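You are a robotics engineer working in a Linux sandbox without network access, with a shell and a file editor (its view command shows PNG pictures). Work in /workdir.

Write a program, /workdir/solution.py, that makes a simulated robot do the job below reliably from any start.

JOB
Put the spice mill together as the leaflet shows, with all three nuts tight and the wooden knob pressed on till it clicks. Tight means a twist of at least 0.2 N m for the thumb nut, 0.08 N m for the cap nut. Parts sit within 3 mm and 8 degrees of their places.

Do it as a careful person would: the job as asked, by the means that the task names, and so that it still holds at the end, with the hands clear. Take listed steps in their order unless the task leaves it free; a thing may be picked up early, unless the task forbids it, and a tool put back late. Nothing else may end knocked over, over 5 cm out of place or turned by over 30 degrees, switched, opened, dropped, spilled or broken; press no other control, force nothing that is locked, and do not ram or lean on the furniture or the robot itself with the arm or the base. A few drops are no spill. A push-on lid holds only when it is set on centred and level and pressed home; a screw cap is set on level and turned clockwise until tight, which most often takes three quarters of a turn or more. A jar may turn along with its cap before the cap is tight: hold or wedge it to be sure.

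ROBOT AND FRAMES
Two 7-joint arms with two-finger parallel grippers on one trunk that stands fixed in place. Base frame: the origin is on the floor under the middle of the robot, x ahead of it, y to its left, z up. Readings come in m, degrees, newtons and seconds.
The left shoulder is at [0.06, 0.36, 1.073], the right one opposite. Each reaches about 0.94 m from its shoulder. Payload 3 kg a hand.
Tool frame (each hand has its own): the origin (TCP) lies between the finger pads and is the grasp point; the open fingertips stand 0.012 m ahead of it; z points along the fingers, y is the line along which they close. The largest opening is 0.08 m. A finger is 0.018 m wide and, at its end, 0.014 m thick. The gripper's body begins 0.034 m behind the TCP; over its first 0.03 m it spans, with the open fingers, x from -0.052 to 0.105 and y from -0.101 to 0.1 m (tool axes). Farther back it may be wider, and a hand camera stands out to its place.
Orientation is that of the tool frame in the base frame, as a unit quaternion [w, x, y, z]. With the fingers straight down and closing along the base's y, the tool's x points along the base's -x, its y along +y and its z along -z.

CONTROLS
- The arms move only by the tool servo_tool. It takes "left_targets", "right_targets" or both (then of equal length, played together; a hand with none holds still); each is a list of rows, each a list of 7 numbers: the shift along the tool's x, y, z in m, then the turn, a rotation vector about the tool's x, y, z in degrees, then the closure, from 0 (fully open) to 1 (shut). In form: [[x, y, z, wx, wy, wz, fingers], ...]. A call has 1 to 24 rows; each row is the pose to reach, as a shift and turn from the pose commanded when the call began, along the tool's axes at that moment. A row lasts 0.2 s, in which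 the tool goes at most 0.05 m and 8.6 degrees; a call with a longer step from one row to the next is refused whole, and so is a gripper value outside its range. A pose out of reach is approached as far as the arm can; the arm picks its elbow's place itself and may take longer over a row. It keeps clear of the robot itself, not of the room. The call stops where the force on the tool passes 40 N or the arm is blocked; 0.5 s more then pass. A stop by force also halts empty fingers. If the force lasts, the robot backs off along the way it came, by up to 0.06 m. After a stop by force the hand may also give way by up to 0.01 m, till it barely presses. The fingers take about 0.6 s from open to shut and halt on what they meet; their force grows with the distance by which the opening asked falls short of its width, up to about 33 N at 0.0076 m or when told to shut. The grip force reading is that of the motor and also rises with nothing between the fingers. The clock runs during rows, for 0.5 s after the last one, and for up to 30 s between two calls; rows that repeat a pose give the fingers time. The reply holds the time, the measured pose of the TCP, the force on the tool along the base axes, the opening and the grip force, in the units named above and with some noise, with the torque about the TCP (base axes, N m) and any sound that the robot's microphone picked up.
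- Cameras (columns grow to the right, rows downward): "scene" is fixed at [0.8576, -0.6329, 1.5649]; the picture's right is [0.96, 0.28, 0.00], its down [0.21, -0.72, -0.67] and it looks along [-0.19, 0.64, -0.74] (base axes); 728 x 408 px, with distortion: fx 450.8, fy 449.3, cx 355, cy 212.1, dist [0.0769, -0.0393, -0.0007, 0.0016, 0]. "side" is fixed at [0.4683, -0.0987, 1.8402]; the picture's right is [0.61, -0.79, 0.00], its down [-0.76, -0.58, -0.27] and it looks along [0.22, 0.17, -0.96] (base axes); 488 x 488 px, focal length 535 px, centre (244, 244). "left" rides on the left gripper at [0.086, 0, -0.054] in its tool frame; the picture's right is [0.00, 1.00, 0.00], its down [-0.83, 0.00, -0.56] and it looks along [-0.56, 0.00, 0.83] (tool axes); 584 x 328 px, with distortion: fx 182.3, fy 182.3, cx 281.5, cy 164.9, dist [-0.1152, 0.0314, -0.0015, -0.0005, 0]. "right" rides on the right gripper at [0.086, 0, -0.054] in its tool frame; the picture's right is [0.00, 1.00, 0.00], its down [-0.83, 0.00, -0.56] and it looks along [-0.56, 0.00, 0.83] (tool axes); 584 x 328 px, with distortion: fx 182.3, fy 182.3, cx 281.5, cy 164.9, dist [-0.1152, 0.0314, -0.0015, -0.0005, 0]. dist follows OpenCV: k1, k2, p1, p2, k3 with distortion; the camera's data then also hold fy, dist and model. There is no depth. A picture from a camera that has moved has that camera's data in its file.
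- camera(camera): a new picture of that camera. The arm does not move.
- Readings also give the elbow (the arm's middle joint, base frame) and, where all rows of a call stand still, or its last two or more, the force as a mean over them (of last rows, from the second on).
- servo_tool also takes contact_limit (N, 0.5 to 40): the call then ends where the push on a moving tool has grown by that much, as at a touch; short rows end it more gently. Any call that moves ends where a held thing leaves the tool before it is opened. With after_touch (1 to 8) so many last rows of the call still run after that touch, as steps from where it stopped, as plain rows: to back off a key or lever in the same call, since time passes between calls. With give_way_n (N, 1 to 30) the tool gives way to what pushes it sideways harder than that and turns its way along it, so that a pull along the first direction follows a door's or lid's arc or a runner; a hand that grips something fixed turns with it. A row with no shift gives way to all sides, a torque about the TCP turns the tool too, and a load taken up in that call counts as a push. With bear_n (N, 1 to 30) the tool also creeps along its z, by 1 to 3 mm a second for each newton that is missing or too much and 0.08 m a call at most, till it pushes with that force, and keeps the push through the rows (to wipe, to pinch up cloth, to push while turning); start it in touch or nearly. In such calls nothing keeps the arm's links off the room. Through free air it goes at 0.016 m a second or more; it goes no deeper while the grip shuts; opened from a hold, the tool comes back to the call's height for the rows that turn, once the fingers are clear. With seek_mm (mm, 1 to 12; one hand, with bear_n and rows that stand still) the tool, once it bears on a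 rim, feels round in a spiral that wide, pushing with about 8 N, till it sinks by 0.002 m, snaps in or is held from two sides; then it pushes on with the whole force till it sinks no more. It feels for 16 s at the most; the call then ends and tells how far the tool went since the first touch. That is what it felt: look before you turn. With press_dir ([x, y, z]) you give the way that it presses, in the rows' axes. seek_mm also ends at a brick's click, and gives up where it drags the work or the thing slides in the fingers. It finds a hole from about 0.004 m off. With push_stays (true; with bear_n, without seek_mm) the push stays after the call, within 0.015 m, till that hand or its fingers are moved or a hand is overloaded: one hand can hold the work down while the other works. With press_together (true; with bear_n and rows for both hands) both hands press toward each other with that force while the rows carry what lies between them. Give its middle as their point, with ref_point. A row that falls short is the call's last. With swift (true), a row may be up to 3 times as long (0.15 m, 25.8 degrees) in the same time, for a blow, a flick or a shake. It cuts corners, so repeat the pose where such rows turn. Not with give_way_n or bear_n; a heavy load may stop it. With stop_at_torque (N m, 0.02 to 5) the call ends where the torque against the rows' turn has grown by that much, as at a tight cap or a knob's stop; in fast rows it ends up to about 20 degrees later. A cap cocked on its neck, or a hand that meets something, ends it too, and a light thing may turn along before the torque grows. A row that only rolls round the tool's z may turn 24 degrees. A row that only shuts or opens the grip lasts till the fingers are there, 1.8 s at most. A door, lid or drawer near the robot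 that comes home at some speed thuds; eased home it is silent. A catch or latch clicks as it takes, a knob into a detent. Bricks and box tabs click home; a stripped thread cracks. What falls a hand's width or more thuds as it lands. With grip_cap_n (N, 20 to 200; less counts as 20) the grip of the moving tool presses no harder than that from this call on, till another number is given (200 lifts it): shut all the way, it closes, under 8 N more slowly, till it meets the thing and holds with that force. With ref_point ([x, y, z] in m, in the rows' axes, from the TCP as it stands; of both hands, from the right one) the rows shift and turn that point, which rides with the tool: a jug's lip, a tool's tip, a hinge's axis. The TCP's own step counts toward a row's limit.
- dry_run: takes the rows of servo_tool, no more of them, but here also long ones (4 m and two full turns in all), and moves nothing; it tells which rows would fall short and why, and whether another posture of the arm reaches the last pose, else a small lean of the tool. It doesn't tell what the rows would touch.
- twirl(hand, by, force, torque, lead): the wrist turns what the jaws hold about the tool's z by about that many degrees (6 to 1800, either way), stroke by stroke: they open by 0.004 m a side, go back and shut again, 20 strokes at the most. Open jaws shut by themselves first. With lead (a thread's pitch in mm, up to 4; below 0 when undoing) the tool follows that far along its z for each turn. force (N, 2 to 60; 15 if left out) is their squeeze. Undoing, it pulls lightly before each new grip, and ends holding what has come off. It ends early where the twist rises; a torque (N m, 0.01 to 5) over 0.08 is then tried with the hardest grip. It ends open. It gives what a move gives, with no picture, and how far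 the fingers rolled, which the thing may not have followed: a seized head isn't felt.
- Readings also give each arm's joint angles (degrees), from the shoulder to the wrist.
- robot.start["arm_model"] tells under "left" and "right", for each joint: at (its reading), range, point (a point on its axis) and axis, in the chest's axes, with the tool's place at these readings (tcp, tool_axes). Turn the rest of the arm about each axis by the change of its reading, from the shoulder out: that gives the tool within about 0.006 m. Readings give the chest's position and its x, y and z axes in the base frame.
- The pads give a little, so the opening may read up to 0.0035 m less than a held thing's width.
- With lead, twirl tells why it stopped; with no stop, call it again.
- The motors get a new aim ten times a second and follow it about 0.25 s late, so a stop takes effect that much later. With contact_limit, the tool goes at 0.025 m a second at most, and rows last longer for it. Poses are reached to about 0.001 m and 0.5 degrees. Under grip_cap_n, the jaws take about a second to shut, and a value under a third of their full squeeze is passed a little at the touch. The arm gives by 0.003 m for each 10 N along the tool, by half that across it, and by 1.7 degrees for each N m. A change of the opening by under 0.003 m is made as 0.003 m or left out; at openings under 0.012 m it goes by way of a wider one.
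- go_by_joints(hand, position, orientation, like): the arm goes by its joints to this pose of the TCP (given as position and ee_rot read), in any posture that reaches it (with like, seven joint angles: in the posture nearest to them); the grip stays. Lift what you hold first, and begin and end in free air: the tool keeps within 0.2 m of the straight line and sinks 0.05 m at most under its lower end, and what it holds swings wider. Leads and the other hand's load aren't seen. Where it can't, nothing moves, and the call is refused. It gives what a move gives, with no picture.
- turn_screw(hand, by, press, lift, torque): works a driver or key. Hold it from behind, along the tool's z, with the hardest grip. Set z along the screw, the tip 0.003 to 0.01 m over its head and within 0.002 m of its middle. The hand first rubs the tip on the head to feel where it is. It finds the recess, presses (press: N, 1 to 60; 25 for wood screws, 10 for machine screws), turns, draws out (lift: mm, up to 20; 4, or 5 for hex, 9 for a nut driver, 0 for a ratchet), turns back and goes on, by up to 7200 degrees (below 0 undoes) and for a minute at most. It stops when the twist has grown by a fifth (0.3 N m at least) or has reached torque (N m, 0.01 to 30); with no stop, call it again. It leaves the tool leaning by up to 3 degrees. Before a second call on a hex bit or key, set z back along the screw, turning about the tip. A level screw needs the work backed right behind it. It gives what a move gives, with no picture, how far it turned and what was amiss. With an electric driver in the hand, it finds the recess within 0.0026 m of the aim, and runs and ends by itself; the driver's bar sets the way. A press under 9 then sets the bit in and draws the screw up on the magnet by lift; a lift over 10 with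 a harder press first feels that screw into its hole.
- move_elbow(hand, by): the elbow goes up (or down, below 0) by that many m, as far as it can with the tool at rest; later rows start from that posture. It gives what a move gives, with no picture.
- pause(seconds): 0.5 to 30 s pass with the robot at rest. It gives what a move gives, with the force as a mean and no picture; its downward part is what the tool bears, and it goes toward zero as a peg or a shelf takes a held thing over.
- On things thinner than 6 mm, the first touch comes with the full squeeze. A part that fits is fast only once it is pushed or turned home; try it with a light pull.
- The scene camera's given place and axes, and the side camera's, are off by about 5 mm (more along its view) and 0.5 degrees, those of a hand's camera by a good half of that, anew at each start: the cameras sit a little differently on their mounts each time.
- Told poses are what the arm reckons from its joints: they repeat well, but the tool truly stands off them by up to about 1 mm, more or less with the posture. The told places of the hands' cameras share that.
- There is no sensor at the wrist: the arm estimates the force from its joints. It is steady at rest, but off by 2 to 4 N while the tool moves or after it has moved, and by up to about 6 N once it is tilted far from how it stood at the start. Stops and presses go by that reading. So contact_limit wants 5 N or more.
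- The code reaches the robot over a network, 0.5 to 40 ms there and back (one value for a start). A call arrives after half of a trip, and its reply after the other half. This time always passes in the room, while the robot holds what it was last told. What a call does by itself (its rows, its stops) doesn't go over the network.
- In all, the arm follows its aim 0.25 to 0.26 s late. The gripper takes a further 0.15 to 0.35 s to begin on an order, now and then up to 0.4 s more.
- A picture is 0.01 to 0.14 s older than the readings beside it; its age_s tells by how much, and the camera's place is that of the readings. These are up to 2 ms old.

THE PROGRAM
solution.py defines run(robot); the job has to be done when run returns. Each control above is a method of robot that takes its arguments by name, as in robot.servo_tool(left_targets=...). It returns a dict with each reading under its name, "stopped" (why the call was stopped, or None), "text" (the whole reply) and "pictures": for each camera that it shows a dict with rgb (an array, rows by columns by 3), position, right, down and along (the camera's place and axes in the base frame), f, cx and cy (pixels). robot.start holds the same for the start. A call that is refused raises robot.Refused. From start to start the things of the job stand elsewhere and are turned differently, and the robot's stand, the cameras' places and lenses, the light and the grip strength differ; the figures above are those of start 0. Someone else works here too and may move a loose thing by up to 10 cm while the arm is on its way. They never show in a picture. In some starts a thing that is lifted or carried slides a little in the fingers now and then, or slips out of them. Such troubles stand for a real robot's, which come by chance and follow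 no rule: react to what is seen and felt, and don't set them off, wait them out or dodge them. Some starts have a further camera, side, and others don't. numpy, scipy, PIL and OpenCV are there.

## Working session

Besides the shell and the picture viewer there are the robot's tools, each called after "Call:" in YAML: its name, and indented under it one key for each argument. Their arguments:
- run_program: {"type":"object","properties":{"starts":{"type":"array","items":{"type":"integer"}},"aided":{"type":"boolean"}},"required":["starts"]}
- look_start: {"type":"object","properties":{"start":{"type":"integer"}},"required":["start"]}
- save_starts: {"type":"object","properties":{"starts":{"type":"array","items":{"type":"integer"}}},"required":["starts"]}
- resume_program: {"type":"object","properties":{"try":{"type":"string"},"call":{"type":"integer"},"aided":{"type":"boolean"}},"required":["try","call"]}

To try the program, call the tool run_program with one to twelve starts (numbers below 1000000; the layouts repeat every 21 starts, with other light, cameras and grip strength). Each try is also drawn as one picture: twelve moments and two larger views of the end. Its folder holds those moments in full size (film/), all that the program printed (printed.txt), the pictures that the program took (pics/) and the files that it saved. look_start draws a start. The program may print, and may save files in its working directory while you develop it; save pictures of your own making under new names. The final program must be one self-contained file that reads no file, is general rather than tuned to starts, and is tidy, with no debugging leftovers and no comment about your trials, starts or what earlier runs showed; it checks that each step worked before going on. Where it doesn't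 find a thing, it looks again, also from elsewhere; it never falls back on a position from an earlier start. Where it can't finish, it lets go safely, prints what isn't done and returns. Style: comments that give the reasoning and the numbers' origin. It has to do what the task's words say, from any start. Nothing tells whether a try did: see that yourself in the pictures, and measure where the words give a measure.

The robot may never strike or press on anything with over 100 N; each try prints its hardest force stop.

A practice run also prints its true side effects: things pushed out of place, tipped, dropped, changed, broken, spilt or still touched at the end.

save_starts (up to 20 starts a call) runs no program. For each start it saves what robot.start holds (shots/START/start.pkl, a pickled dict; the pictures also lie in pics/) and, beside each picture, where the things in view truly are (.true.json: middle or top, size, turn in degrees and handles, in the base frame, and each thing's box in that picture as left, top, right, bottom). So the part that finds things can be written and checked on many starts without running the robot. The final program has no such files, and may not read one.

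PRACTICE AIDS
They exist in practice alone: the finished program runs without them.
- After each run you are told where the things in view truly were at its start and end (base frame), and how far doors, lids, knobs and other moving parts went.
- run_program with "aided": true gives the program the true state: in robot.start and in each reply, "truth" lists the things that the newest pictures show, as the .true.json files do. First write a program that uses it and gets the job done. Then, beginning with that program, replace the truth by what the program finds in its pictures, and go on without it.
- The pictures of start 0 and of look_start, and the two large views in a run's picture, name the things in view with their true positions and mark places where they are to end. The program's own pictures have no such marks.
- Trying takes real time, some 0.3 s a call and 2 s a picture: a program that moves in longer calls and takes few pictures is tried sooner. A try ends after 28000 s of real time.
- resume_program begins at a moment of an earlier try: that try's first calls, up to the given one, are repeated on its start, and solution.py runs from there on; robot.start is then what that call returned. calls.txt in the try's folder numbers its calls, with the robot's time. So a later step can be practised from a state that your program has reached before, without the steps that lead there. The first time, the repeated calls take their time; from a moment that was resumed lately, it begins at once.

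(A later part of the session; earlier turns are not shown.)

```bash
cd /workdir && cat src/i_hands.py
```

```text
class Hands(Eyes):
    """Taking parts up and setting them down."""

    def takes(self, part, holds, *ignoring):
        return grips(self.arms, part, part.pose, self.cloud(part, *ignoring), holds)

    def choices(self, part, *ignoring):
        """In how many ways part can be grasped, with the parts in ignoring taken away."""
        holds = [*part.holds, *part.spare_holds, *fallen_holds(part, part.pose)]
        return sum(len(costs) for costs in self.takes(part, holds, *ignoring).values())

    def feasible(self, options, pose):
        """The first of the plans in options, for a part at pose, that the arm's joints allow."""
        for plan in options[:40:4]:
            if all(plan.arm.posture(place @ plan.grip) is not None for place in (pose, plan.goal)):
                return plan
        return None

    def free_places(self, part, keep_clear, place, yaws):
        """Where part, standing as place says and turned by one of yaws, can be set down 5 mm or more from all else.
        For spots 50 mm apart, the roomiest and nearest first, a list of poses with the cost of their lack of room."""
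        spots = np.array([(x, y, TABLE) for x in range(630, 820, 15) for y in range(-320, 401, 15)], float)
        spots = spots[self.ground.find_simplex(spots[:, :2]) >= 0]
        vacant = np.ones(CELLS.shape[:2], np.uint8)
        vacant[cells_of(np.vstack([self.cloud(part), keep_clear]))] = 0
        free, skin = cv2.distanceTransform(vacant, cv2.DIST_L2, 5) * CELL, place(part.shape.skin[::3])
        gaps = np.transpose([free[cells_of(spots[:, None] + skin @ turn(Z, yaw).T)].min(1) for yaw in yaws])
        merit = np.minimum(gaps.max(1), 50) - 0.05 * np.linalg.norm(spots - part.pose.p, axis=1)
        chosen = []
        for index in np.argsort(-merit):
            if gaps[index].max() > 5 and all(flat(spots[index] - spots[other]) > 50 for other in chosen):
                chosen.append(index)
        return [[(max(20 - free, 0) / 3, Pose.upright(spots[index], yaw) @ place) for yaw, free in zip(yaws, gaps[index]) if free > 5]
                for index in chosen]

    def staging(self, part, keep_clear, seat, way):
        """A plan that stands part on a free spot, if seat is given on one from which it can be brought there."""
        cloud, takes = self.cloud(part), self.takes(part, [*part.holds, *part.spare_holds])
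        centred = Pose(-(part.shape.low + part.shape.high) / 2 * [1, 1, 0])
        yaws = part.pose.yaw + np.arange(0, part.period if part.period > 90 else 1, 20)
        for places in self.free_places(part, keep_clear, centred, yaws) if takes and part.shape is not SHAFT else ():
            options = []
            for lack, goal in places:
                first = plans(part, takes, goal, cloud)
                if first:
                    second = plans(part, grips(self.arms, part, goal, cloud, part.holds), seat, cloud, way) if seat else []
                    if second or not seat:
                        options.append((lack + first[0].cost + (second[0].cost if seat else 0), first, second, goal))
            for _, first, second, goal in sorted(options, key=lambda option: option[0])[:3]:
                plan = self.feasible(first, part.pose)
                if plan and (not seat or self.feasible(second, goal)):
                    return plan
        return None

    def turnings(self, part, pose, cloud):
        """The turns about the line of a pinch that take a fallen part from pose to one of its rests, the best first:
        a cost, the rest, the arm, the hold, and how the part stands when it is let go."""
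        found = []
        for ((arm, hold), costs), rest in itertools.product(grips(self.arms, part, pose, cloud, fallen_holds(part, pose)).items(), part.rests):
            ups = np.array([rest.R[2] @ turn(Z, spin) * sign for spin in range(0, 360, part.period) for sign in (1, -1)[:1 + part.reversible]])
            nearness, tilt = max(((ups @ hold.tool.R @ pointing(0, tilt)[2]).max(), tilt) for tilt in range(-30, 53, 2))
            amiss = np.degrees(np.arccos(min(nearness, 1)))
            place = Pose(R=pointing(0, tilt)) @ hold.tool.inverse()
            place = place.shifted(-place(part.shape.middle) * [1, 1, 0] - Z * place(part.shape.points)[:, 2].min())
            # Where the fingers would meet the table first, the part is let go a few millimetres over it.
            lift = max(0, 2 - headroom((place @ hold.tool).shifted(Z * TABLE), hand_boxes(hold.width)))
            if amiss < (35 if rest.lean > 12 else 21) and lift < 9:
                cost = costs[0] + 20 * ((rest.lean > 12) + (rest.lean > 135)) + rest.lean / 8 + amiss / 3 + lift
                found.append((cost, rest, arm, hold, place.shifted(Z * lift)))
        return sorted(found, key=lambda turning: turning[0])

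    def righting(self, part, keep_clear):
        """A plan that turns a fallen part toward upright. The hand tilts through 82 degrees at most, so what lies upside
        down is first laid on its side, and that in such a place and way that the next hold can be taken."""
        def promising(plan, rest):
            lying = Pose.upright([*plan.goal(part.shape.middle)[:2], TABLE], bearing(plan.goal.R[:, 2]) - bearing(rest.R[:, 2])) @ rest
            if part.shape is SHAFT:
                return plans(part, grips(self.arms, part, lying, cloud, fallen_holds(part, lying)), self.case.pose @ part.seat, cloud)
            return (rest.lean < 12 or grips(self.arms, part, lying, cloud, part.holds)
                    or any(after.lean < 12 for _, after, *_ in self.turnings(part, lying, cloud)))

        cloud, options = self.cloud(part), {}
        for cost, rest, arm, hold, place in self.turnings(part, part.pose, cloud)[:6]:
            for rank, places in enumerate(self.free_places(part, keep_clear, place, range(0, 360, 30))[:6]):
                for lack, goal in places:
                    plan = Plan(cost + rank / 2 + lack + effort(arm, goal @ hold.tool, hold.width + 6, cloud), arm, hold.tool, hold.width, goal)
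                    outcome = rest, rank, round(bearing(goal.R[:, 2]) / 30) % 12
                    if plan.cost < (options[outcome].cost if outcome in options else np.inf):
                        options[outcome] = plan
        options = [(plan, rest) for (rest, *_), plan in sorted(options.items(), key=lambda option: option[1].cost)[:60]]
        hopeful = (plan for plan, rest in options if promising(plan, rest) and self.feasible([plan], part.pose))
        return next(hopeful, None) or self.feasible([plan for plan, rest in options if rest.lean < part.pose.lean - 20], part.pose)

    def pick(self, part, plan):
        """Grasp part as plan says and lift it. False if it stands elsewhere than was thought, so that it needs a new plan."""
        arm, thought = plan.arm, part.pose
        arm.fingers(opening_for(plan.width))
        taking, placing = part.pose @ plan.grip, plan.goal @ plan.grip
        way = approach(part.pose, taking)
        self.travel(arm, taking.shifted(way * 48), taking, placing.shifted(Z * part.entry), placing)
        self.confirm(arm, part, 8)
        if flat(part.pose.p - thought.p) > 4 or part.pose.angle_to(thought) > 8:
            return False
        for height in (22, 0):
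            if not arm.move((part.pose @ plan.grip).shifted(way * height), step=5, contact_limit=7):
                raise Mishap(f"the fingers did not get down to the {part.name}")
            self.confirm(arm, part, 1.5)
        arm.settle(part.pose @ plan.grip)
        arm.fingers(0)
        self.note("grasped", arm, plan.width)
        if arm.width < 1.5 or abs(arm.width - plan.width) > (5 if part.tipped else 2.5):
            raise Mishap(f"the fingers did not get the {part.name}")
        if not self.over_seat(part):
            part.taken_from = part.pose
        # The pads have drawn the part to their middle.
        held = arm.pose.inverse() @ part.pose
        arm.load, arm.held, arm.girth = part, held.shifted(Y * (plan.grip.inverse().p[1] - held.p[1])), arm.width
        part.pose, part.astray = None, False
        if not arm.move(arm.pose.shifted(Z * 25), step=5, contact_limit=10):
            raise Mishap(f"the {part.name} was held up or lost")
        return True

    def lower(self, arm, tool, beyond=2.5):
        """Go down to tool until something bears the part; returns how far over tool that was."""
        for _ in range(4):
            before = arm.pose.p[2]
            arm.move(tool.shifted(-Z * beyond), step=4, contact_limit=6)
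            if arm.lost or arm.short:
                raise Mishap(f"the {arm.load.name} was lost, or the arm fell short")
            # The force reading wanders by a few newtons, so a stop counts only if the hand then gets no farther.
            if arm.pose.p[2] < tool.p[2] + 1 or arm.pose.p[2] > before - 0.6:
                break
        return arm.pose.p[2] - tool.p[2]

    def release(self, arm, way=Z, by=50):
        """Open the jaws a little and draw the hand away."""
        part, arm.load = arm.load, None
        part.pose = arm.pose @ arm.held
        arm.fingers(arm.width + 6)
        if not arm.withdraw(way * by):
            raise Mishap(f"the hand caught on something as it left the {part.name}")

    def set_down(self, arm, goal):
        """Let the held part go on the table, at goal."""
        part, tool = arm.load, goal @ arm.held.inverse()
        self.travel(arm, tool.shifted(Z * 30), tool)
        self.lower(arm, tool, 1.0)
        self.release(arm)
        part.pose = part.pose.shifted(Z * (goal.p[2] - part.pose.p[2]))

    def set_aside(self, part, keep_clear, seat=None, way=Z):
        """Move part to a free spot, away from the points of keep_clear. If it has fallen over, turn it toward upright.
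        False if no hand can do so."""
        for _ in range(4):
            tipped = part.tipped
            plan = self.staging(part, keep_clear, seat, way) or (self.righting(part, keep_clear) if tipped else None)
            self.note("plan", part, plan)
            if plan is None:
                break
            if self.pick(part, plan):
                self.set_down(plan.arm, plan.goal)
                if tipped:
                    self.examine(part, part.pose(part.shape.middle))
                else:
                    part.pose = Pose.upright(part.pose.p, part.pose.yaw)
                return True
        return False

    def make_room(self, part, keep_clear):
        """Set aside the one or two neighbours that keep the hand from part most; False if that does no good."""
        neighbours = sorted(self.movable(part), key=lambda other: flat(other.pose.p - part.pose.p))[:4]
        around = np.vstack([keep_clear, *(part.pose(part.shape.skin[::5]) + heading(way) * 45 for way in range(0, 360, 45))])
        now = self.choices(part)
        for count in (1, 2):
            gains = {group: self.choices(part, *group) for group in itertools.combinations(neighbours, count)}
            for group in sorted(gains, key=gains.get, reverse=True):
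                if gains[group] > 1.2 * now and all(self.set_aside(other, around) for other in group):
                    return True
        return False

    def in_way(self, swept, *but):
        """The loose parts that stand within 4 mm of the points of swept."""
        tree = cKDTree(swept)
        return [part for part in self.movable(*but) if tree.query(part.pose(part.shape.skin), distance_upper_bound=4)[0].min() < 4]

    def clear_way(self, swept, *but):
        """Set aside the loose parts that are in the way of the points of swept."""
        for _ in range(10):
            blocking = self.in_way(swept, *but)
            if not blocking:
                return
            if not any(self.set_aside(part, swept) for part in blocking) and not self.make_room(blocking[0], swept):
                break
        raise Mishap(f"the {blocking[0].name} stands in the way")

    def open_way(self, part, options, swept, way=Z):
        """Choose how to slide part over the points of swept, and clear the way for it and for the hand. An option is a cost,
        an arm, the jaws' opening and the tool's poses; to set parts aside for the hand counts as 10 more."""
        def cost(option, cloud):
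            extra, arm, opening, poses = option
            return extra + max(effort(arm, pose, opening, cloud, way) for pose in poses)

        everything, fixed = self.cloud(part), self.cloud(part, *self.movable())
        best = min(options, key=lambda option: min(cost(option, everything), cost(option, fixed) + 10))
        self.note("way", part, best[1].name, best[2], cost(best, everything), cost(best, fixed))
        if cost(best, fixed) == np.inf:
            raise Mishap(f"the {part.name} is out of reach")
        _, arm, opening, poses = best
        self.clear_way(np.vstack([swept, *(hand_points(pose, opening) for pose in poses)]), part)
        return arm, opening, part.pose.inverse() @ poses[0]

    def dragging(self, part, shift, seat, fixed):
        """The merit of sliding part by shift, among the points of fixed and the loose parts."""
        skin, axis, pose = part.pose(part.shape.walls[::3]), part.pose.R[:, 2], part.pose.shifted(shift)
        swept, tree = [skin + shift * share for share in np.linspace(0, 1.1, 12)], cKDTree(fixed)
        start, *gaps = (tree.query(points)[0].min() for points in swept)
        if min(gaps) < min(start, 6) - 1:
            return -np.inf
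        # It should come to be graspable, best of all straight for its seat, or else nearer and into the open.
        takes, middle = grips(self.arms, part, pose.shifted(-5 * unit(shift)), fixed, [*part.holds, *fallen_holds(part, pose)]), pose(part.shape.middle)
        gain = 60 * bool(takes) + max([0, *(40 - 2 * plan.cost for plan in plans(part, takes, seat, fixed))]) + 0.3 * min(gaps[-1], 90)
        loss = 0.5 * max(min(flat(middle - arm.shoulder) for arm in self.arms) - 760, 0) + 100 * (self.ground.find_simplex(middle[:2]) < 0)
        # Dragged along its axis, a fallen part doesn't roll from under the fingertips, and one that stands on edge topples.
        loss += 0.2 * flat(shift) + 0.7 * abs(shift @ np.cross(Z, axis)) + 0.1 * shift @ axis
        return gain - loss - 25 * len(self.in_way(np.vstack(swept), part))

    def drag(self, part, seat):
        """Slide a part that no hand can grasp to a better place, with the shut fingertips pressed on its top.
        They rub more than the table does, need little room and, pointing outward, reach far."""
        skin, fixed = part.pose(part.shape.walls), self.cloud(part, *self.movable())
        top = skin[np.argmax(skin[:, 2] - np.hypot(*(skin - part.pose(part.shape.middle))[:, :2].T))]
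        touches = [on_edge(top, pointing(toward, tilt)) for toward in range(0, 360, 20) for tilt in (15, 35, 50, 60)]
        touches = [(arm, touch) for touch in touches if gap(touch.shifted(Z * 5), hand_boxes(0), skin) > 1
                   for arm in self.arms if effort(arm, touch, 0, fixed) < np.inf]
        shifts = [heading(bearing(part.pose.R[:, 2]) + way) * by for way in range(0, 360, 20) for by in (25, 45, 70, 100, 140) if touches]
        merits = np.array([self.dragging(part, shift, seat, fixed) for shift in shifts])
        for shift in (shifts[index] for index in np.argsort(-merits)[:15] if merits[index] > -np.inf):
            options = [(0, arm, 0, [touch.shifted(shift * share) for share in (0, 0.5, 1)]) for arm, touch in touches]
            if any(all(effort(arm, pose, 0, fixed) < np.inf for pose in poses) for _, arm, _, poses in options):
                break
        else:
            raise Mishap(f"no hand can get at the {part.name}")
        arm, _, touch = self.open_way(part, options, np.vstack([skin + shift * share for share in np.linspace(0, 1.1, 12)]))
        arm.fingers(0)
        self.travel(arm, (part.pose @ touch).shifted(Z * 45), part.pose @ touch, (part.pose @ touch).shifted(shift))
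        self.confirm(arm, part, 8)
        touch = part.pose @ touch
        if not arm.move(touch.shifted(Z * 4), step=5, contact_limit=7):
            raise Mishap(f"the fingertips did not get down to the {part.name}")
        # The arm gives by 2 to 3 mm for each 10 N, which is about what it should press with.
        arm.move(touch.shifted(-Z * 2.5), touch.shifted(shift - Z * 2.5), step=4, contact_limit=22)
        self.note("drag", arm, part, shift, arm.pose.p - touch.p)
        part.pose = part.pose.shifted((arm.pose.p - touch.p) * [1, 1, 0])
        arm.withdraw(Z * 47)
        # It may have lagged behind the fingertips, or rolled on.
        self.examine(part, part.pose(part.shape.middle))

    def stir(self):
        """What has a missing part's colour but fits none of its rests most likely leans on a neighbour.
        Push it into the open with the shut fingertips, a little above its middle and to 20 mm past it."""
        glimpses, self.glimpses = [glimpse for glimpse in self.glimpses if glimpse[1].pose is None], []
        if not glimpses or self.ground is None:
            return
        _, part, pose = max(glimpses, key=lambda glimpse: glimpse[0])
        spot, skin, cloud = pose(part.shape.middle), pose(part.shape.skin[::3]), self.cloud(part)
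        tree, options = cKDTree(cloud), []
        for way in map(heading, range(0, 360, 30)):
            back = ((spot - skin) @ way).max()
            crowded = max(25 - min(tree.query(skin + way * (back + by))[0].min() for by in (10, 30)), 0) / 2
            for arm, toward, tilt, up in itertools.product(self.arms, range(0, 360, 45), (5, 35), (7, 15)):
                poses = [on_edge(spot + Z * up + way * by, pointing(toward, tilt)) for by in (-back - 35, -back, 0, 20)]
                cost = crowded + up / 2 + 20 * (self.ground.find_simplex((spot + way * (back + 50))[:2]) < 0)
                cost += effort(arm, poses[0], 0, np.vstack([cloud, skin, skin + Z * 15]))
                if cost < np.inf:
                    options.append((cost + max(effort(arm, tool, 0, cloud) for tool in poses[1:]), arm, poses[0], poses[-1]))
        cost, arm, start, end = min(options, key=lambda option: option[0], default=[np.inf] * 4)
        self.note("stir", part, spot, cost, *([] if cost == np.inf else [arm, start, end.p - start.p]))
        if cost < np.inf:
            arm.fingers(0)
            self.travel(arm, start.shifted(Z * 45), start, end)
            if arm.move(start, step=5, contact_limit=7):
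                arm.move(end, step=4, contact_limit=12)
            self.note("stirred", arm, arm.pose.p - end.p)
            arm.withdraw(Z * 45)

    def fetch(self, part, seat, way=Z, keep_clear=np.zeros((0, 3))):
        """Get part into a hand, held so that it can go to seat; returns the plan."""
        for _ in range(12):
            if part.pose is None:
                raise Mishap(f"the {part.name} was not found")
            # The shaft can't stand by itself, so if it has fallen it goes straight from the table to its seat.
            takes = self.takes(part, fallen_holds(part, part.pose) if part.shape is SHAFT and part.tipped else [] if part.tipped else part.holds)
            plan = self.feasible(plans(part, takes, seat, self.cloud(part), way), part.pose)
            self.note("plan", part, plan)
            if plan:
                if self.pick(part, plan):
                    return plan
            elif not self.set_aside(part, keep_clear, seat, way) and not self.make_room(part, keep_clear):
                if self.over_seat(part) or part.shape is SHAFT and not part.tipped:
                    break
                self.drag(part, seat)
        raise Mishap(f"the {part.name} could not be taken")
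```

```bash
cd /workdir && cat src/h_eyes.py
```

```text
def eye_pose(target, distance, toward, tilt):
    """The tool's pose that puts target in the middle of the hand camera's picture."""
    R = pointing(toward, tilt)
    return Pose(target - R @ (CAMERA.p + CAMERA.R[:, 2] * distance), R)


class Eyes(Bench):
    """Finding things with the hands' cameras."""

    # A thing that is there has a merit of 0.6 to 0.9, a chance likeness or a shadow one of 0.5 at most.
    FOUND = 0.52

    def __init__(self, robot):
        super().__init__(robot)
        self.calibrated, self.ground = False, None  # ground: where things have stood, so that there is table for sure
        self.setbacks = 0  # the failed attempts at the step in hand
        self.glimpses = []  # where something had a missing part's colour but not its outline: merit, part and pose

    def view_from(self, arm, pose):
        """A picture from pose, or from as near it as reach and room allow."""
        cloud = self.cloud(arm.load)
        while stretch(arm.shoulder, pose) > 700 or self.clearance(arm, pose, cloud) < 15:
            pose = pose.shifted(-5 * heading(bearing(pose.p - arm.shoulder)) if stretch(arm.shoulder, pose) > 700 else Z * 5)
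        self.travel(arm, pose)
        return arm.look()

    def sweep(self, arm):
        """Six views of the arm's half of the table from 300 mm over it. Each setback shifts them, to see round what hid a thing."""
        aside = (0, 45, -45)[self.setbacks % 3]
        ys = [55 + arm.side * out + aside for out in (350, 205, 60)]
        arm.fingers(80)
        return [self.view_from(arm, Pose([x, y, 975], pointing(0, tilt))) for x, tilt, row in ((676, 20, ys), (780, 35, ys[::-1])) for y in row]

    def calibrate(self, arm, sweep):
        """Find how the arm's camera truly sits on its mount. Four views of the case with the wrist turned
        differently tell its shift; those of the sweep, which have the case off to one side, tell its roll."""
        case, out = self.case.pose, bearing(self.case.pose.p - arm.shoulder)
        views = [self.view_from(arm, eye_pose(case([0, 0, 100]), distance, out + twist * arm.side, tilt))
                 for twist, tilt, distance in ((0, 45, 200), (0, 20, 220), (90, 0, 210), (180, 0, 210))]
        for view in views:
            view.camera = view.told
        # Each view alone finds the case off by the camera's shift, turned as the camera was.
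        seen = [fit([view], CASE, case, [*on_top(10), ("slide", Z, 10)])[0].p for view in views]
        solution = np.linalg.lstsq(np.vstack([np.c_[np.eye(3, 2), -view.told.R] for view in views]), np.concatenate(seen - Z * TABLE), rcond=None)[0]
        mount, case, _ = fit_mount(views, Pose(solution[2:]), CASE, Pose([*solution[:2], TABLE], case.R), (2.5, 1.5, 1.0))
        arm.mount, case, quality = fit_mount(views + sweep, mount, CASE, case, (4, 2.5, 1.5, 1.0, 0.8))
        self.note("mount", arm, case, quality)
        if quality < 0.6:
            raise Mishap("the case was not seen well")
        self.move_case(case)
        return views

    def find_case(self, views):
        search = Search(views, self.case, [(part.shape, part.pose) for part in self.standing() if part.shape is LEAFLET or part.seated])
        merit, pose = search.judge(self.case.pose) if self.calibrated else (0, None)
        if merit < self.FOUND:
            merit, pose = search.best(self.case.rests[:1])
        self.note("found", self.case, merit, pose)
        if merit < 0.3:
            raise Mishap("the case was not found")
        # From above it looks the same both ways round; the drawer's slot is on the side that can be worked from.
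        self.move_case(pose.turned(Z, 180 * (pose.R[0, 1] < 0)))

    def examine(self, part, near):
        """Find out how part lies, from three close views of the place near."""
        arm = min(self.arms, key=lambda arm: flat(near - arm.shoulder) + 60 * (arm not in self.working))
        out, spot = bearing(near - arm.shoulder), np.array([*near[:2], TABLE])
        arm.fingers(80)
        # A long part needs more distance. Each setback turns the three stations round, and the hand's shadow with them.
        distance = 215 if part.long else 160 + 15 * (self.setbacks % 3)
        views = [self.view_from(arm, eye_pose(spot + heading(out + way + 35 * max(self.setbacks - 1, 0)) * distance / 3, distance, out, 38))
                 for way in (180, 75, -75)]
        merit, pose = Search(views, part, self.hiding(part)).best(part.rests + part.props, spot)
        self.note("examined", part, merit, pose, views)
        # In the hand's shadow steel, above all the shaft, is nearly as grey as the table. The longer it is missed, the less is asked.
        least = self.FOUND - {"rod": 0.14, "steel": 0.04 * np.clip(self.setbacks - 1, 1, 3)}.get(part.material, 0)
        part.pose, part.astray = (pose, False) if merit > least else (None, True)
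        if least >= merit > 0.35:
            self.glimpses.append((merit, part, pose))

    def find(self, views, part):
        """Look for part all over the table. What may have fallen over, or is in doubt, gets a closer look."""
        search, examined = Search(views, part, self.hiding(part)), []
        merit, pose = (0, None) if part.astray or part.shape is SHAFT else search.best(part.rests[:1])
        if merit > self.FOUND + 0.04:
            part.pose = pose
        else:
            # What is lost most likely lies between where it was taken and the mill.
            near = self.case.pose.p if part.taken_from is None else (self.case.pose.p + part.taken_from.p) / 2
            for merit, pose in sorted(search.ranked(part.rests + part.props[-1:] * part.long), key=lambda found: flat(found[1].p - near) / 2000 - found[0]):
                spot = pose(part.shape.middle)
                if part.pose is None and merit > 0.2 and len(examined) < 3 and all(flat(spot - other) > 40 for other in examined):
                    examined.append(spot)
                    self.examine(part, spot)
        self.note("found", part, merit, part.pose)

    def survey(self):
        """Look over the whole table, and take the place of everything that isn't mounted anew."""
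        sweeps = {arm: self.sweep(arm) for arm in self.arms[::-1]}
        views = [view for sweep in sweeps.values() for view in sweep]
        self.note("survey", views)
        self.find_case(views)
        if not self.calibrated:
            ahead = [self.calibrate(arm, sweeps[arm])[0] for arm in self.arms]
            self.parts["leaflet"].pose = find_leaflet(ahead + [view for sweep in sweeps.values() for view in sweep[3:]], [(CASE, self.case.pose)])
            self.calibrated = True
        for part in self.loose():
            if self.over_seat(part):
                self.inspect(self.working[0], part)
        wanted = [part for part in self.parts.values() if part.material and part is not self.case and not part.seated]
        for part in wanted:
            if part.pose is not None and not self.over_seat(part):
                part.astray |= part.tipped
                merit, pose = Search(views, part, self.hiding(part)).judge(part.pose)
                self.note("found", part, merit, pose)
                part.pose = pose if merit > self.FOUND + 0.04 and not part.astray else None
        # What is astray comes last, when all else is accounted for.
        for part in sorted(wanted, key=lambda part: part.astray):
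            if part.pose is None and part.shape is SHAFT and self.parts["holder"].pose is not None:
                standing = self.parts["holder"].pose.shifted(Z * 7)
                merit, pose = Search(views, part, self.hiding(part)).judge(standing)
                self.note("found", part, merit, pose)
                part.pose, part.astray = (standing, False) if merit > 0.3 else (None, True)
            if part.pose is None:
                self.find(views, part)
            if part.pose is None and part.entry and part.taken_from:
                self.inspect(self.working[0], part)
        missing = [part.name for part in wanted if part.pose is None]
        if missing and self.setbacks < 3:
            raise Mishap(f"not found: {', '.join(missing)}")
        self.ground = self.ground or Delaunay(self.cloud(self.parts["leaflet"])[::20, :2])

    def confirm(self, arm, part, reach):
        """Look at part from where the hand is, and take its place from that picture."""
        holder = self.parts["holder"]
        if part.shape is SHAFT and not part.tipped and holder.pose is not None and flat(part.pose.p - holder.pose.p) < 10:
            # Seen from its end, the bright shaft has many edges that are alike; its holder shows better where it stands.
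            self.confirm(arm, holder, reach)
            part.pose = Pose(holder.pose([0, 0, 7]), part.pose.R)
            return
        view, middle, guesses, freedoms = arm.look(), part.pose(part.shape.middle), [part.pose], on_top(reach)
        if part.period >= 90 or 12 < part.pose.lean < 168 or part.period == 60 and reach > 3:
            freedoms.append(("spin", Z, reach, middle))
        if reach > 3 and not part.tipped and part.shape is CONE:
            guesses = [part.pose.turned(Z, spin) for spin in (0, -15, 15, 30)]
        if reach > 3 and not part.tipped and part.shape is CRANK:  # from afar its two ends look alike
            guesses.append(part.pose.turned(Z, 180, part.pose([41.5, 0, 0])))
        hiding = self.hiding(part, 130)
        pose, quality = fit_best(view, part.shape, guesses, freedoms, hiding)
        if reach > 3 and part.tipped:  # steps of like length also match when shifted by one
            pose, quality = max((pose, quality), fit([view], part.shape, part.pose, [*on_top(1.5), ("spin", Z, 4, middle)], hiding), key=lambda found: found[1])
        self.note("confirm", view, part, pose, quality)
        # Bright steel shows its edges poorly. A poor view is believed sooner where the part has just been seen or found anew.
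        if quality < max(0.5 - 0.08 * (part.material in ("steel", "rod")) - 0.1 * (reach < 2) - 0.06 * self.setbacks, 0.3):
            part.astray = not part.seated and part.taken_from is not None
            raise Mishap(f"the {part.name} is not where it was")
        part.pose = pose

    def see_case(self, view, reach=3, hiding=()):
        """Take the case's place anew, as this view has it."""
        case, quality = fit([view], CASE, self.case.pose, on_top(reach, reach / 2), [*hiding, *self.hiding(self.case, 100)])
        self.note("case", case.p - self.case.pose.p, case.yaw - self.case.pose.yaw, quality)
        if quality < 0.55:
            raise Mishap("the case is not where it was")
        self.move_case(case)
        return view

    def sight(self, arm):
        """Measure the held part and the case in one picture, so that the camera's own errors cancel."""
        part, view, tool = arm.load, arm.look(), arm.pose
        pads, guess = unit(tool.R[:, 1] * [1, 1, 0]), tool @ arm.held
        along = 1 if part.shape is SHAFT and part.taken_from.lean < 12 else 3  # its holder has told where it is
        freedoms = [("slide", np.cross(pads, Z), along), ("slide", pads, 1)] + [("spin", Z, 2)] * (part.shape in (CRANK, BRIDGE, DRAWER))
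        if part.shape is CONE:
            # It tapers by 1 in 3, so the jaws' width tells how far it has slid down in them.
            guess = guess.shifted(Z * 3 * min(arm.width - arm.girth + 0.3, 0))
            pose, quality = fit_best(view, CONE, [guess.turned(Z, spin) for spin in (0, -15, 15, 30)], [*freedoms, ("spin", Z, 8)])
            self.note("sight", view, arm, pose, quality, pose, quality)
        else:
            pose, quality = fit([view], part.shape, guess, freedoms)
            # Its height shows only in its size, so a slide in the fingers is believed only where it fits clearly better.
            # The bridge may then also hang askew, and would jam on the studs.
            others = [("spin", pads, 8, tool.p)] if part.shape is BRIDGE else freedoms[1:]
            slid, slid_quality = fit([view], part.shape, guess.shifted(-Z * 3), [freedoms[0], *others, ("slide", Z, 6)])
            self.note("sight", view, arm, pose, quality, slid, slid_quality)
            if (slid.p[2] < pose.p[2] - 3 or slid.lean > 2) and slid_quality > quality + 0.12:
                pose, quality = slid, slid_quality
        if part.shape is SHAFT:  # only from so near does the small hexagon show how it is turned
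            top, _ = fit_best(view, SHAFT_TOP, [pose.turned(Z, spin) for spin in range(-30, 30, 10)],
                              [("slide", np.cross(pads, Z), 1.5), ("slide", pads, 1), ("spin", Z, 5), ("slide", Z, 1.5)])
            self.note("shaft yaw", wrap(top.yaw - pose.yaw), _)
            pose = pose.turned(Z, top.yaw - pose.yaw)
        arm.held = tool.inverse() @ pose
        if quality < 0.3:
            raise Mishap(f"the {part.name} sits askew in the fingers")
        self.see_case(view, 4, [(part.shape, pose)])

    def overlook(self, arm, height):
        """A view of the mill at that height, from 30 degrees off the vertical and clear of the fingers."""
        out = bearing(self.case.pose.p - arm.shoulder) + (25 + 15 * (self.setbacks % 2)) * arm.side
        return self.view_from(arm, eye_pose(self.case.pose([0, 0, max(height, 110)]) - heading(out) * 70, 170, out, 45))

    def fit_crank(self, view, pose, reach, freedom, hiding):
        """Fit the crank on the shaft, turned by up to reach from pose. Its far end droops by 1.5 degrees under the
        tight cap nut, and by up to 13 before. After a setback it may have been swung anywhere."""
        loose = self.parts["cap nut"].turned < 2000
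        spins = range(0, 360, 10) if self.setbacks and reach > 10 else range(-(reach // 10) * 10, reach + 1, 10)
        guesses = [pose.turned(pose.R[:, 1], 6.5 if loose else 1.5).turned(Z, spin) for spin in spins]
        return max((fit([view], CRANK, guess, [("spin", Z, 5), *[("spin", guess.R[:, 1], 7.5)] * loose, freedom(guess)], hiding)
                    for guess in guesses), key=lambda found: found[1])

    def inspect(self, arm, part, expected=False):
        """See how high part has come to rest over its seat; it counts as seated, as caught higher up, or as astray.
        A part that is there shows two thirds or more of its edges. What lies round an empty seat shows up to 0.58
        of them, and the ring's hexagonal seat 0.78; that matters little if the part has just been put there."""
        view = self.see_case(self.overlook(arm, part.seat.p[2]))
        if part.shape is KNOB and self.parts["crank"].seated:
            self.see_crank(view, 20, [(KNOB, self.case.pose @ self.seat_of(part))])
        # A nut stays on the start of its thread until it is turned, and the knob on its catch until it is pressed.
        seat = self.case.pose @ self.seat_of(part)
        rest = Pose.upright(seat.p + Z * {NUT: 6, CAP: 6, KNOB: 3}.get(part.shape, 0), (seat if part.pose is None else part.pose).yaw)
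        hiding = [(other.shape, other.pose) for other in self.standing(part) if other.seated or other is self.case]
        if part.shape is CRANK:
            pose, quality = self.fit_crank(view, rest.shifted(Z * 6), 20, lambda _: ("slide", Z, 8), hiding)
        else:
            # It has some play to the side. Along the line of sight, that can't be told from height.
            freedoms = on_top(1.5) if part.shape is KNOB else [("slide", unit(np.cross(Z, rest.p - view.camera.p)), 1.5)]
            freedoms += [("spin", Z, 30)] * (part.shape is RING)
            pose, quality = fit([view], part.shape, rest, [("slide", Z, 3), *freedoms], hiding)
            raised, raised_quality = fit([view], part.shape, rest.shifted(Z * 6), [("slide", Z, 14), *freedoms], hiding)
            if raised_quality > quality + 0.08:
                pose, quality = raised, raised_quality
        high = pose.p[2] - rest.p[2]
        self.note("inspect", view, part, pose, high, quality)
        part.astray = quality < (0.52 if expected else 0.8 if part.shape is RING else 0.62) or high < -7
        part.seated = not part.astray and high < {CRANK: 7, SHAFT: 2}.get(part.shape, 4.5)
        part.pose = None if part.astray else Pose.upright(rest.p + Z * high * (not part.seated), pose.yaw)

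    def turn_crank(self, pose):
        """Take a new pose of the mounted crank; the knob goes along."""
        self.parts["crank"].pose, knob = pose, self.parts["knob"]
        if knob.seated:
            knob.pose = self.case.pose @ self.seat_of(knob)

    def see_crank(self, view, reach, hiding=()):
        """Take the mounted crank's turn anew, and its slack on the shaft."""
        crank = self.parts["crank"]
        hiding = [*hiding, *((part.shape, part.pose) for part in self.standing(crank) if part.seated and part.pose.p[2] > crank.pose.p[2] + 5)]
        centred = Pose(self.case.pose(crank.seat.p), crank.pose.R)
        pose, quality = self.fit_crank(view, centred, reach, lambda guess: ("slide", heading(guess.yaw), 1), hiding)
        self.note("confirm", view, crank, pose, quality)
        if quality < 0.5:
            raise Mishap("the crank is not where it was")
        self.turn_crank(Pose.upright(pose.p, pose.yaw))

    def find_crank(self, arm):
        """Look from the side how the mounted crank is turned."""
        self.see_crank(self.see_case(self.overlook(arm, self.parts["crank"].seat.p[2])), 20)
```

```bash
cd /workdir && ./mk.sh && cat lib.py dv.py y1.py > solution.py && cat dv.py y1.py && cat lg.sh ms.sh && cat src/g_bench.py
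```

```text
# ---------- dev harness ----------
import json, pickle, time, traceback
NAMES={'mill case':('case',(0,0,0)),'spice drawer':('drawer',(0,-28,0)),'mill shaft':('shaft',(0,0,0)),'cone burr':('cone',(0,0,0)),'ring burr':('ring',(0,0,0)),
 'brass hopper':('hopper',(0,0,0)),'iron bridge':('bridge',(0,0,0)),'bronze bush':('bush',(0,0,0)),'spacer ring':('spacer',(0,0,0)),'crank arm':('crank',(-42,0,0)),
 'thumb nut':('thumb nut',(0,0,0)),'cap nut':('cap nut',(0,0,0)),'wooden knob':('knob',(0,0,0)),'shaft holder':('holder',(0,0,0)),'mill leaflet':('leaflet',(0,0,0))}
ORDER=['drawer','shaft','cone','ring','hopper','bridge','bush','thumb nut','second thumb nut','spacer','crank','cap nut','knob']
def truth(*rs):
    T={}; seen=set()
    for r in rs:
      for t in r.get('truth') or []:
        k=(t['name'],tuple(t['centre']))
        if t['name'] in NAMES and k not in seen:
            seen.add(k); n,off=NAMES[t['name']]
            P=Pose.upright([t['centre'][0]*1000,t['centre'][1]*1000,t['foot_top_z'][0]*1000],t['yaw'])@Pose(off); P.tilt=t['tilt']; P.top=t['foot_top_z'][1]*1000; P.raw=t
            T['second '+n if n in T and n=='thumb nut' else n]=P
    return T
def show(P): return f"{P.p.round(1)} yaw {P.yaw:.1f} lean {P.lean:.1f}"
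def keep(v,name):
    pickle.dump({k:(dict(p=x.p,R=x.R) if isinstance(x,Pose) else x) for k,x in v.__dict__.items() if k not in('smooth','cache','tones')}|{'rgb':v.rgb.astype(np.uint8)},open(name+'.pkl','wb'))
def loadv(name):
    d=pickle.load(open(name if name.endswith('.pkl') else name+'.pkl','rb')); v=View.__new__(View)
    for k,x in d.items(): setattr(v,k,Pose(x['p'],x['R']) if isinstance(x,dict) else x)
    v.rgb=v.rgb.astype(np.float32); v.smooth=cv2.GaussianBlur(v.rgb,(0,0),0.6); return v
def overlay(v,items,name,s=3):
    im=cv2.resize(v.rgb.astype(np.uint8),None,fx=s,fy=s,interpolation=cv2.INTER_CUBIC)
    for sh,pose in items:
        t=Trace(v,sh,pose,3,[i for i in items if i[0] is not sh])
        if len(t.points)==0: continue
        f,w=t.peaks(1.0)
        for (a,b),k in zip((t.pixels+0.5)*s-0.5,w*(abs(f)<1)): cv2.circle(im,(int(round(a)),int(round(b))),1,(0,255,0) if k>0.2 else (255,0,255),-1)
    cv2.imwrite(name+'.png',im[...,::-1])
Arm.squeeze=property(lambda a:a.read("grasp_force")); Arm.force=property(lambda a:np.array(a.reply.get(f"{a.name}_mean force",a.read("wrist_force"))))
def state(a):
    r=a.reply; stop=(r['stopped'] or '').split(':',1)[-1][:50]
    extra={k:v for k,v in r.items() if not k.startswith(('left_','right_','chest','stop')) and k not in('t','text','pictures','truth','arm_model') and 'allow a turn' not in k}
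    return f"t={r['t']:.0f} p={a.pose.p.round(1)} F={a.force.round(1)} Mz={a.read('moment')[2]:.2f} w={a.width:.1f} g={a.squeeze} {stop} {extra or ''}"
COUNT=[0]; TRUE={}
def err(job,p,pose):
    G=min((TRUE[k] for k in TRUE if k.endswith(p.name.replace('second ',''))),key=lambda G:flat(G.p-pose.p),default=None)
    return '' if G is None else f"[err {flat(G.p-pose.p):.1f} {wrap(pose.yaw-G.yaw,p.period) if p.period>10 else 0:.0f}d tilt {G.tilt}]"
def err2(p,pose):
    c=pose((p.shape.low+p.shape.high)/2); G=min((TRUE[k] for k in TRUE if k.endswith(p.name.replace('second ',''))),key=lambda G:flat(G.p-c),default=None)
    return '' if G is None else f"[err {(c-np.array(G.raw['centre'])*1000).round(1)} tilt {G.tilt}]"
def note(self,what,*x):
    COUNT[0]+=1; n=COUNT[0]
    if what=='plan':
        p,q=x; print(f"plan {p.name} at {show(p.pose)}:",q and f"{q.arm.name} cost {q.cost:.1f} tilt {180-(p.pose@q.grip).lean:.0f}->{180-(q.goal@q.grip).lean:.0f} wind {q.arm.winding(p.pose@q.grip):.0f}->{q.arm.winding(q.goal@q.grip):.0f} goal {show(q.goal)} t={max(a.reply['t'] for a in self.arms):.0f}")
    elif what=='confirm':
        v,p,pose,q=x; print(f"  #{n} confirm {p.name} moved {(pose.p-p.pose.p)[:2].round(1)} {wrap(pose.yaw-p.pose.yaw):.1f} lean {pose.lean:.0f} q {q:.2f}"); v.meta=(p.name,pose.p,pose.R,p.pose.p,p.pose.R); keep(v,f"v{n:03d}_confirm_{p.name}")
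    elif what=='sight':
        v,a,pose,q,slid,sq=x; p0=a.pose@a.held; print(f"  #{n} sight {a.load.name} moved {(pose.p-p0.p).round(1)} {wrap(pose.yaw-p0.yaw):.1f} q {q:.2f} | slid {(slid.p-p0.p).round(1)} q {sq:.2f} w={a.width:.1f}")
        v.meta=(a.load.name,p0.p,p0.R,self.case.pose.p,self.case.pose.R); keep(v,f"v{n:03d}_sight_{a.load.name}")
    elif what=='mount':
        a,case,q=x; print('mount',a.name,a.mount.p.round(2),Rotation.from_matrix(a.mount.R).as_rotvec(degrees=True).round(2),show(case),round(q,2))
    elif what=='survey':
        for i,v in enumerate(x[0]): keep(v,f"v{n:03d}_sv{i}")
        TRUE.clear(); TRUE.update(alltruth(self.robot,'left','scene','side')); print(f"#{n} survey t={max(a.reply['t'] for a in self.arms):.0f} cpu={time.process_time():.0f}",{k:(*P.p.round().astype(int).tolist(),P.tilt) for k,P in TRUE.items() if P.tilt>5 and k!='leaflet'})
        pickle.dump({k:(P.p,P.R,P.raw) for k,P in TRUE.items()},open(f"v{n:03d}_truth.pkl",'wb'))
    elif what=='found':
        p,m,pose=x; print(f"  found {p.name} {m:.2f}",pose and show(pose)+err(self,p,pose))
    elif what=='examined':
        p,m,pose,V=x; TRUE.update(alltruth(self.robot,self.working[0].name)); print(f"  #{n} examined {p.name} {m:.2f}",pose and show(pose)+err2(p,pose))
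        for i,v in enumerate(V): v.meta=(p.name,*((pose.p,pose.R) if pose else ())); keep(v,f"v{n:03d}_ex{i}")
    elif what=='inspect':
        v,p,pose,high,q=x; print(f"  #{n} inspect {p.name} high {high:.1f} lean {pose.lean:.0f} q {q:.2f}"); v.meta=(p.name,pose.p,pose.R); keep(v,f"v{n:03d}_inspect_{p.name}")
    elif what=='mishap':
        print('MISHAP',repr(x[0]),[state(a) for a in self.working]); 
        if not isinstance(x[0],(Mishap,self.robot.Refused)): print(traceback.format_exc())
        for a in self.working:
            keep(a.look(),f"v{n:03d}_mishap_{a.name}")
            if a.load: tell(self,a.load.name,cams=(a.name,'scene','side'))
    elif what=='done':
        print('DONE',x[0][0],f"t={max(a.reply['t'] for a in self.arms):.0f}")
        if AIDED[0]: tell(self,x[0][2].name if len(x[0])>2 else 'case',*(('shaft','cone') if 'crank' in x[0][0] and 'turn' in x[0][0] else ()),cams=('scene',))
        if AIDED[0] and (self.parts['thumb nut'].turned or 'tighten' in x[0][0]):
            T=alltruth(self.robot,'scene'); Y_=lambda a,b: round(wrap(T[a].yaw-T[b].yaw)) if a in T and b in T else None
            print('    REL',x[0][0],'| nuts',sorted((round(T[k].p[1]),Y_(k,'case')) for k in T if 'thumb' in k and 'case' in T),'| cap-shaft',Y_('cap nut','shaft'),'crank-shaft',Y_('crank','shaft'))
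        hook(self,x[0])
    else:
        print(' ',what,*[state(i) if isinstance(i,Arm) else i.name if isinstance(i,Part) else show(i) if isinstance(i,Pose) else np.round(i,2) if isinstance(i,(float,np.ndarray)) else i for i in x])
Bench.note=note; AIDED=[False]
def hook(job,step): pass
def alltruth(robot,*cams):
    rs=[]
    for c in cams or ('scene','side'):
        try: rs.append(robot.camera(camera=c))
        except robot.Refused: pass
    return truth(*rs)
def tell(job,*names,cams=()):
    T=alltruth(job.robot,*cams)
    for n in names:
        for m in T:
            if m.endswith(n.replace('second ','')):
                P=T[m]; C=T.get('case',job.case.pose); print('    truth',m,P.p.round(1),'tilt',P.tilt,'| in case',(C.inverse()@P).p.round(1),round(wrap(P.yaw-C.yaw)))
    return T

_servo=Arm.servo
def servo(self,rows,**o):
    ok=_servo(self,rows,**o); r=self.reply
    if self.short or 'passed' in str(r['stopped']) or 'blocked' in str(r['stopped']) or 'thud' in str(r.get('heard')):
        print('  !!',self.name,'<'.join(f.name for f in traceback.extract_stack()[-7:-1][::-1]),state(self),self.read('joint angles'))
    return ok
Arm.servo=servo
import builtins
LOG=[]
def print(*a,**k):
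    if not LOG: LOG.append(open('log.txt','w'))
    builtins.print(*a,file=LOG[0],flush=True)

_unwind=Arm.unwind
def unwind(self,goal):
    real=self.robot
    class Spy:
        Refused=real.Refused
        def go_by_joints(s,**k):
            try: return real.go_by_joints(**k)
            except real.Refused as e: print('  REFUSED',str(e)[:300]); raise
    self.robot=Spy()
    try: return _unwind(self,goal)
    finally: self.robot=real
Arm.unwind=unwind

main=run
import os
START=int(os.getcwd().split('start')[-1]) if 'start' in os.getcwd() else -1
def run(robot):
    AIDED[0]='truth' in robot.start
    print('cwd',os.getcwd())
    try: main(robot)
    except Exception: print(traceback.format_exc())
    builtins.print(open('log.txt').read().splitlines()[-1][:300], '| mishaps', open('log.txt').read().count('MISHAP'))
#!/bin/bash
# compact log: lg.sh run [from-pattern]
sed -n "/${2:-.}/,\$p" runs/$1/log.txt | grep -v "^  case \|^setback\|^DONE\|unwound" | sed 's/the force on the tool changed by as much as was a/touch/; s/ Mz=[-0-9.]*//; s/ F=\[[^]]*\]//; s/  */ /g' | cut -c1-${3:-170}
#!/bin/bash
# ms.sh run [before] [after] [width]: the mishaps with context
./lg.sh $1 . ${4:-210} | grep -v "twirl\|confirm.*q 0.[6-9]\|found.*err [0-3]\.[0-9] \|^ *[~^]\|^ unwind" | sed 's/Mishap//; s/ yaw \([-0-9.]*\) lean 0.0/ y\1/g; s/; the commanded pose//' | grep -B${2:-4} -A${3:-4} "MISHAP"


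class Mishap(Exception):
    """A step went wrong in a way that another attempt may put right."""


class Bench:
    """What stands on the table, and the arms' moves among it."""

    def __init__(self, robot):
        self.robot, self.parts = robot, make_parts()
        self.arms, self.case = [Arm(robot, "left"), Arm(robot, "right")], self.parts["case"]
        self.working = list(self.arms)  # the arms that are not parked

    def standing(self, *but):
        return [part for part in self.parts.values() if part.pose is not None and part not in but]

    def loose(self, *but):
        return [part for part in self.standing(*but) if part.holds and not part.seated]

    def movable(self, *but):
        """The loose parts that can be set aside: the shaft can't stand by itself."""
        return self.loose(*but, self.parts["shaft"])

    def cloud(self, *but):
        """Points all over the things. One that was taken and is now astray may be anywhere, but most likely at its seat."""
        unseen = [part for part in self.parts.values() if part.pose is None and part.astray and part.taken_from and part not in but]
        return np.vstack([np.zeros((0, 3)), *(part.pose(part.shape.skin) for part in self.standing(*but)),
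                          *((self.case.pose @ self.seat_of(part))(part.shape.skin) for part in unseen)])

    def hiding(self, part, within=np.inf):
        """The neighbours that may hide some of part."""
        return [(other.shape, other.pose) for other in self.standing(part) if within == np.inf or flat(other.pose.p - part.pose.p) < within]

    def seat_of(self, part):
        """Where part belongs, in the case's axes. Cone and crank are keyed to the shaft, and the knob goes with the crank."""
        if part.shape is KNOB and self.parts["crank"].seated:
            return self.case.pose.inverse() @ self.parts["crank"].pose @ Pose([85, 0, 10])
        if part.shape in (CONE, CRANK) and self.parts["shaft"].seated:
            return part.seat.turned(Z, wrap(self.parts["shaft"].pose.yaw - self.case.pose.yaw, 60))
        return part.seat

    def over_seat(self, part):
        return part.entry > 0 and flat(part.pose.p - self.case.pose(self.seat_of(part).p)) < 10 and part.pose.p[2] > TABLE + 50

    def move_case(self, pose):
        """Take a new pose of the case; what is mounted on it goes along."""
        before, self.case.pose = self.case.pose, Pose.upright(pose.p, pose.yaw)
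        for part in self.standing():
            if part.seated:
                part.pose = self.case.pose @ before.inverse() @ part.pose

    def clearance(self, arm, tool, cloud):
        """The least gap between the hand with its load, at tool, and the points of cloud. A loose part may have been
        moved meanwhile, so the table counts as 30 mm higher; the load may have slid down, so it counts as 15 mm longer."""
        cloud, boxes = cloud[cloud[:, 2] > tool.p[2] - 150], hand_boxes(arm.width)
        least = min(headroom(tool, boxes) - 30, gap(tool, boxes, cloud), wrist_gap(arm, tool, cloud))
        if arm.load:
            shape, pose = arm.load.shape, tool @ arm.held
            least = min(least, pose(shape.points)[:, 2].min() - TABLE - 30, gap(pose, np.array([[shape.low - Z * 15, shape.high]]), cloud))
        return least

    def crossing(self, arm, start, goal, cloud):
        """start and goal, raised to the lowest level at which the way between them clears everything by 15 mm."""
        for level in range(int(min(start.p[2], goal.p[2])), 1120, 15):
            ends = [pose.shifted(Z * max(0, level - pose.p[2])) for pose in (start, goal)]
            if all(self.clearance(arm, tool, cloud) >= 15 for tool in arm.drawn_in(*ends)):
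                break
        return ends

    def route(self, arm, start, goal):
        """The stations from start to goal: up, across and down."""
        cloud, stations, mill = self.cloud(arm.load), [start], self.case.pose
        if arm.load and start.p[2] < goal.p[2] and flat(goal.p - mill.p) < 110 < flat(start.p - mill.p):
            # What falls from over the mill's height bounces far. So a load goes up only at the mill's side or before it,
            # where the hands could get at it again. The palm clears the case from 190 mm off its axis.
            x, y, _ = (start @ arm.held).p - mill.p
            sides = [start.shifted(out * heading(bearing([min(x, 0), y])) - [x, y, 0]) for out in (190, 230, 270) if x > 20 or out + 20 < np.hypot(x, y)]
            legs = [self.crossing(arm, start, side, cloud) for side in sides if strain(arm, side) < np.inf]
            stations += min(legs, key=lambda leg: leg[1].p[2] + flat(leg[1].p - mill.p) / 2, default=[])
        stations += [*self.crossing(arm, stations[-1], goal, cloud), goal]
        return [pose for before, pose in zip(stations, stations[1:]) if np.linalg.norm(pose.p - before.p) + pose.angle_to(before) > 0.5]

    def aloft(self, arm, pose):
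        """pose, raised to where a move by the joints clears the mill and the leaflet: it may sink by 50 mm and stray by 200."""
        pose = pose.shifted(Z * max(0, 1070 - pose.p[2]))
        while pose.p[0] > 760 or stretch(arm.shoulder, pose) > 690:
            pose = pose.shifted(-10 * heading(bearing(pose.p - arm.shoulder)))
        return pose

    def follow(self, arm, goal):
        """Take the route to goal; False if the arm fell short."""
        stations = self.route(arm, arm.pose, goal)
        arrived = arm.move(*stations)
        if arm.lost or stations and arm.reply["stopped"]:
            raise Mishap(f"the {arm.name} arm was held up on its way, or lost its load")
        return arrived

    def go(self, arm, goal, *then):
        """Bring the tool to goal, in a posture from which it can go on through then. Straight moves let
        the elbow wander and may wind the wrist up to its stops; a move by the joints puts that right.
        That move goes high, so with a load it is made only if there is no other way."""
        joints = arm.read("joint angles")
        wound = abs(joints[2]) > 60 or abs(joints[4]) > 110 or then and (abs(joints[2]) > 45 or abs(joints[4]) > 100 or joints[5] < 0)
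        if wound and not arm.load or not arm.can(*self.route(arm, arm.pose, goal), *then) or not self.follow(arm, goal):
            self.note("unwind", arm, joints)
            self.follow(arm, self.aloft(arm, arm.pose))
            if not arm.unwind(self.aloft(arm, goal)):
                arm.unwind(Pose([620, 200 * arm.side, 1100], goal.R))
            self.note("unwound", arm, arm.read("joint angles"))
            if not self.follow(arm, goal):
                arm.stalls += 1
                raise Mishap(f"the {arm.name} arm fell short")

    def travel(self, arm, goal, *then):
        """As go, with the other arm out of the way."""
        for other in [other for other in self.working if other is not arm]:
            self.park(other)
        self.working = [arm]
        self.go(arm, goal, *then)

    def park(self, arm):
        """Take the arm off the table, to its own side."""
        toward = np.clip(arm.winding(arm.pose) * arm.side, 70, 180) * arm.side
        self.go(arm, Pose([610, 430 * arm.side, 1090], pointing(toward)))
        self.working = [other for other in self.working if other is not arm]
```

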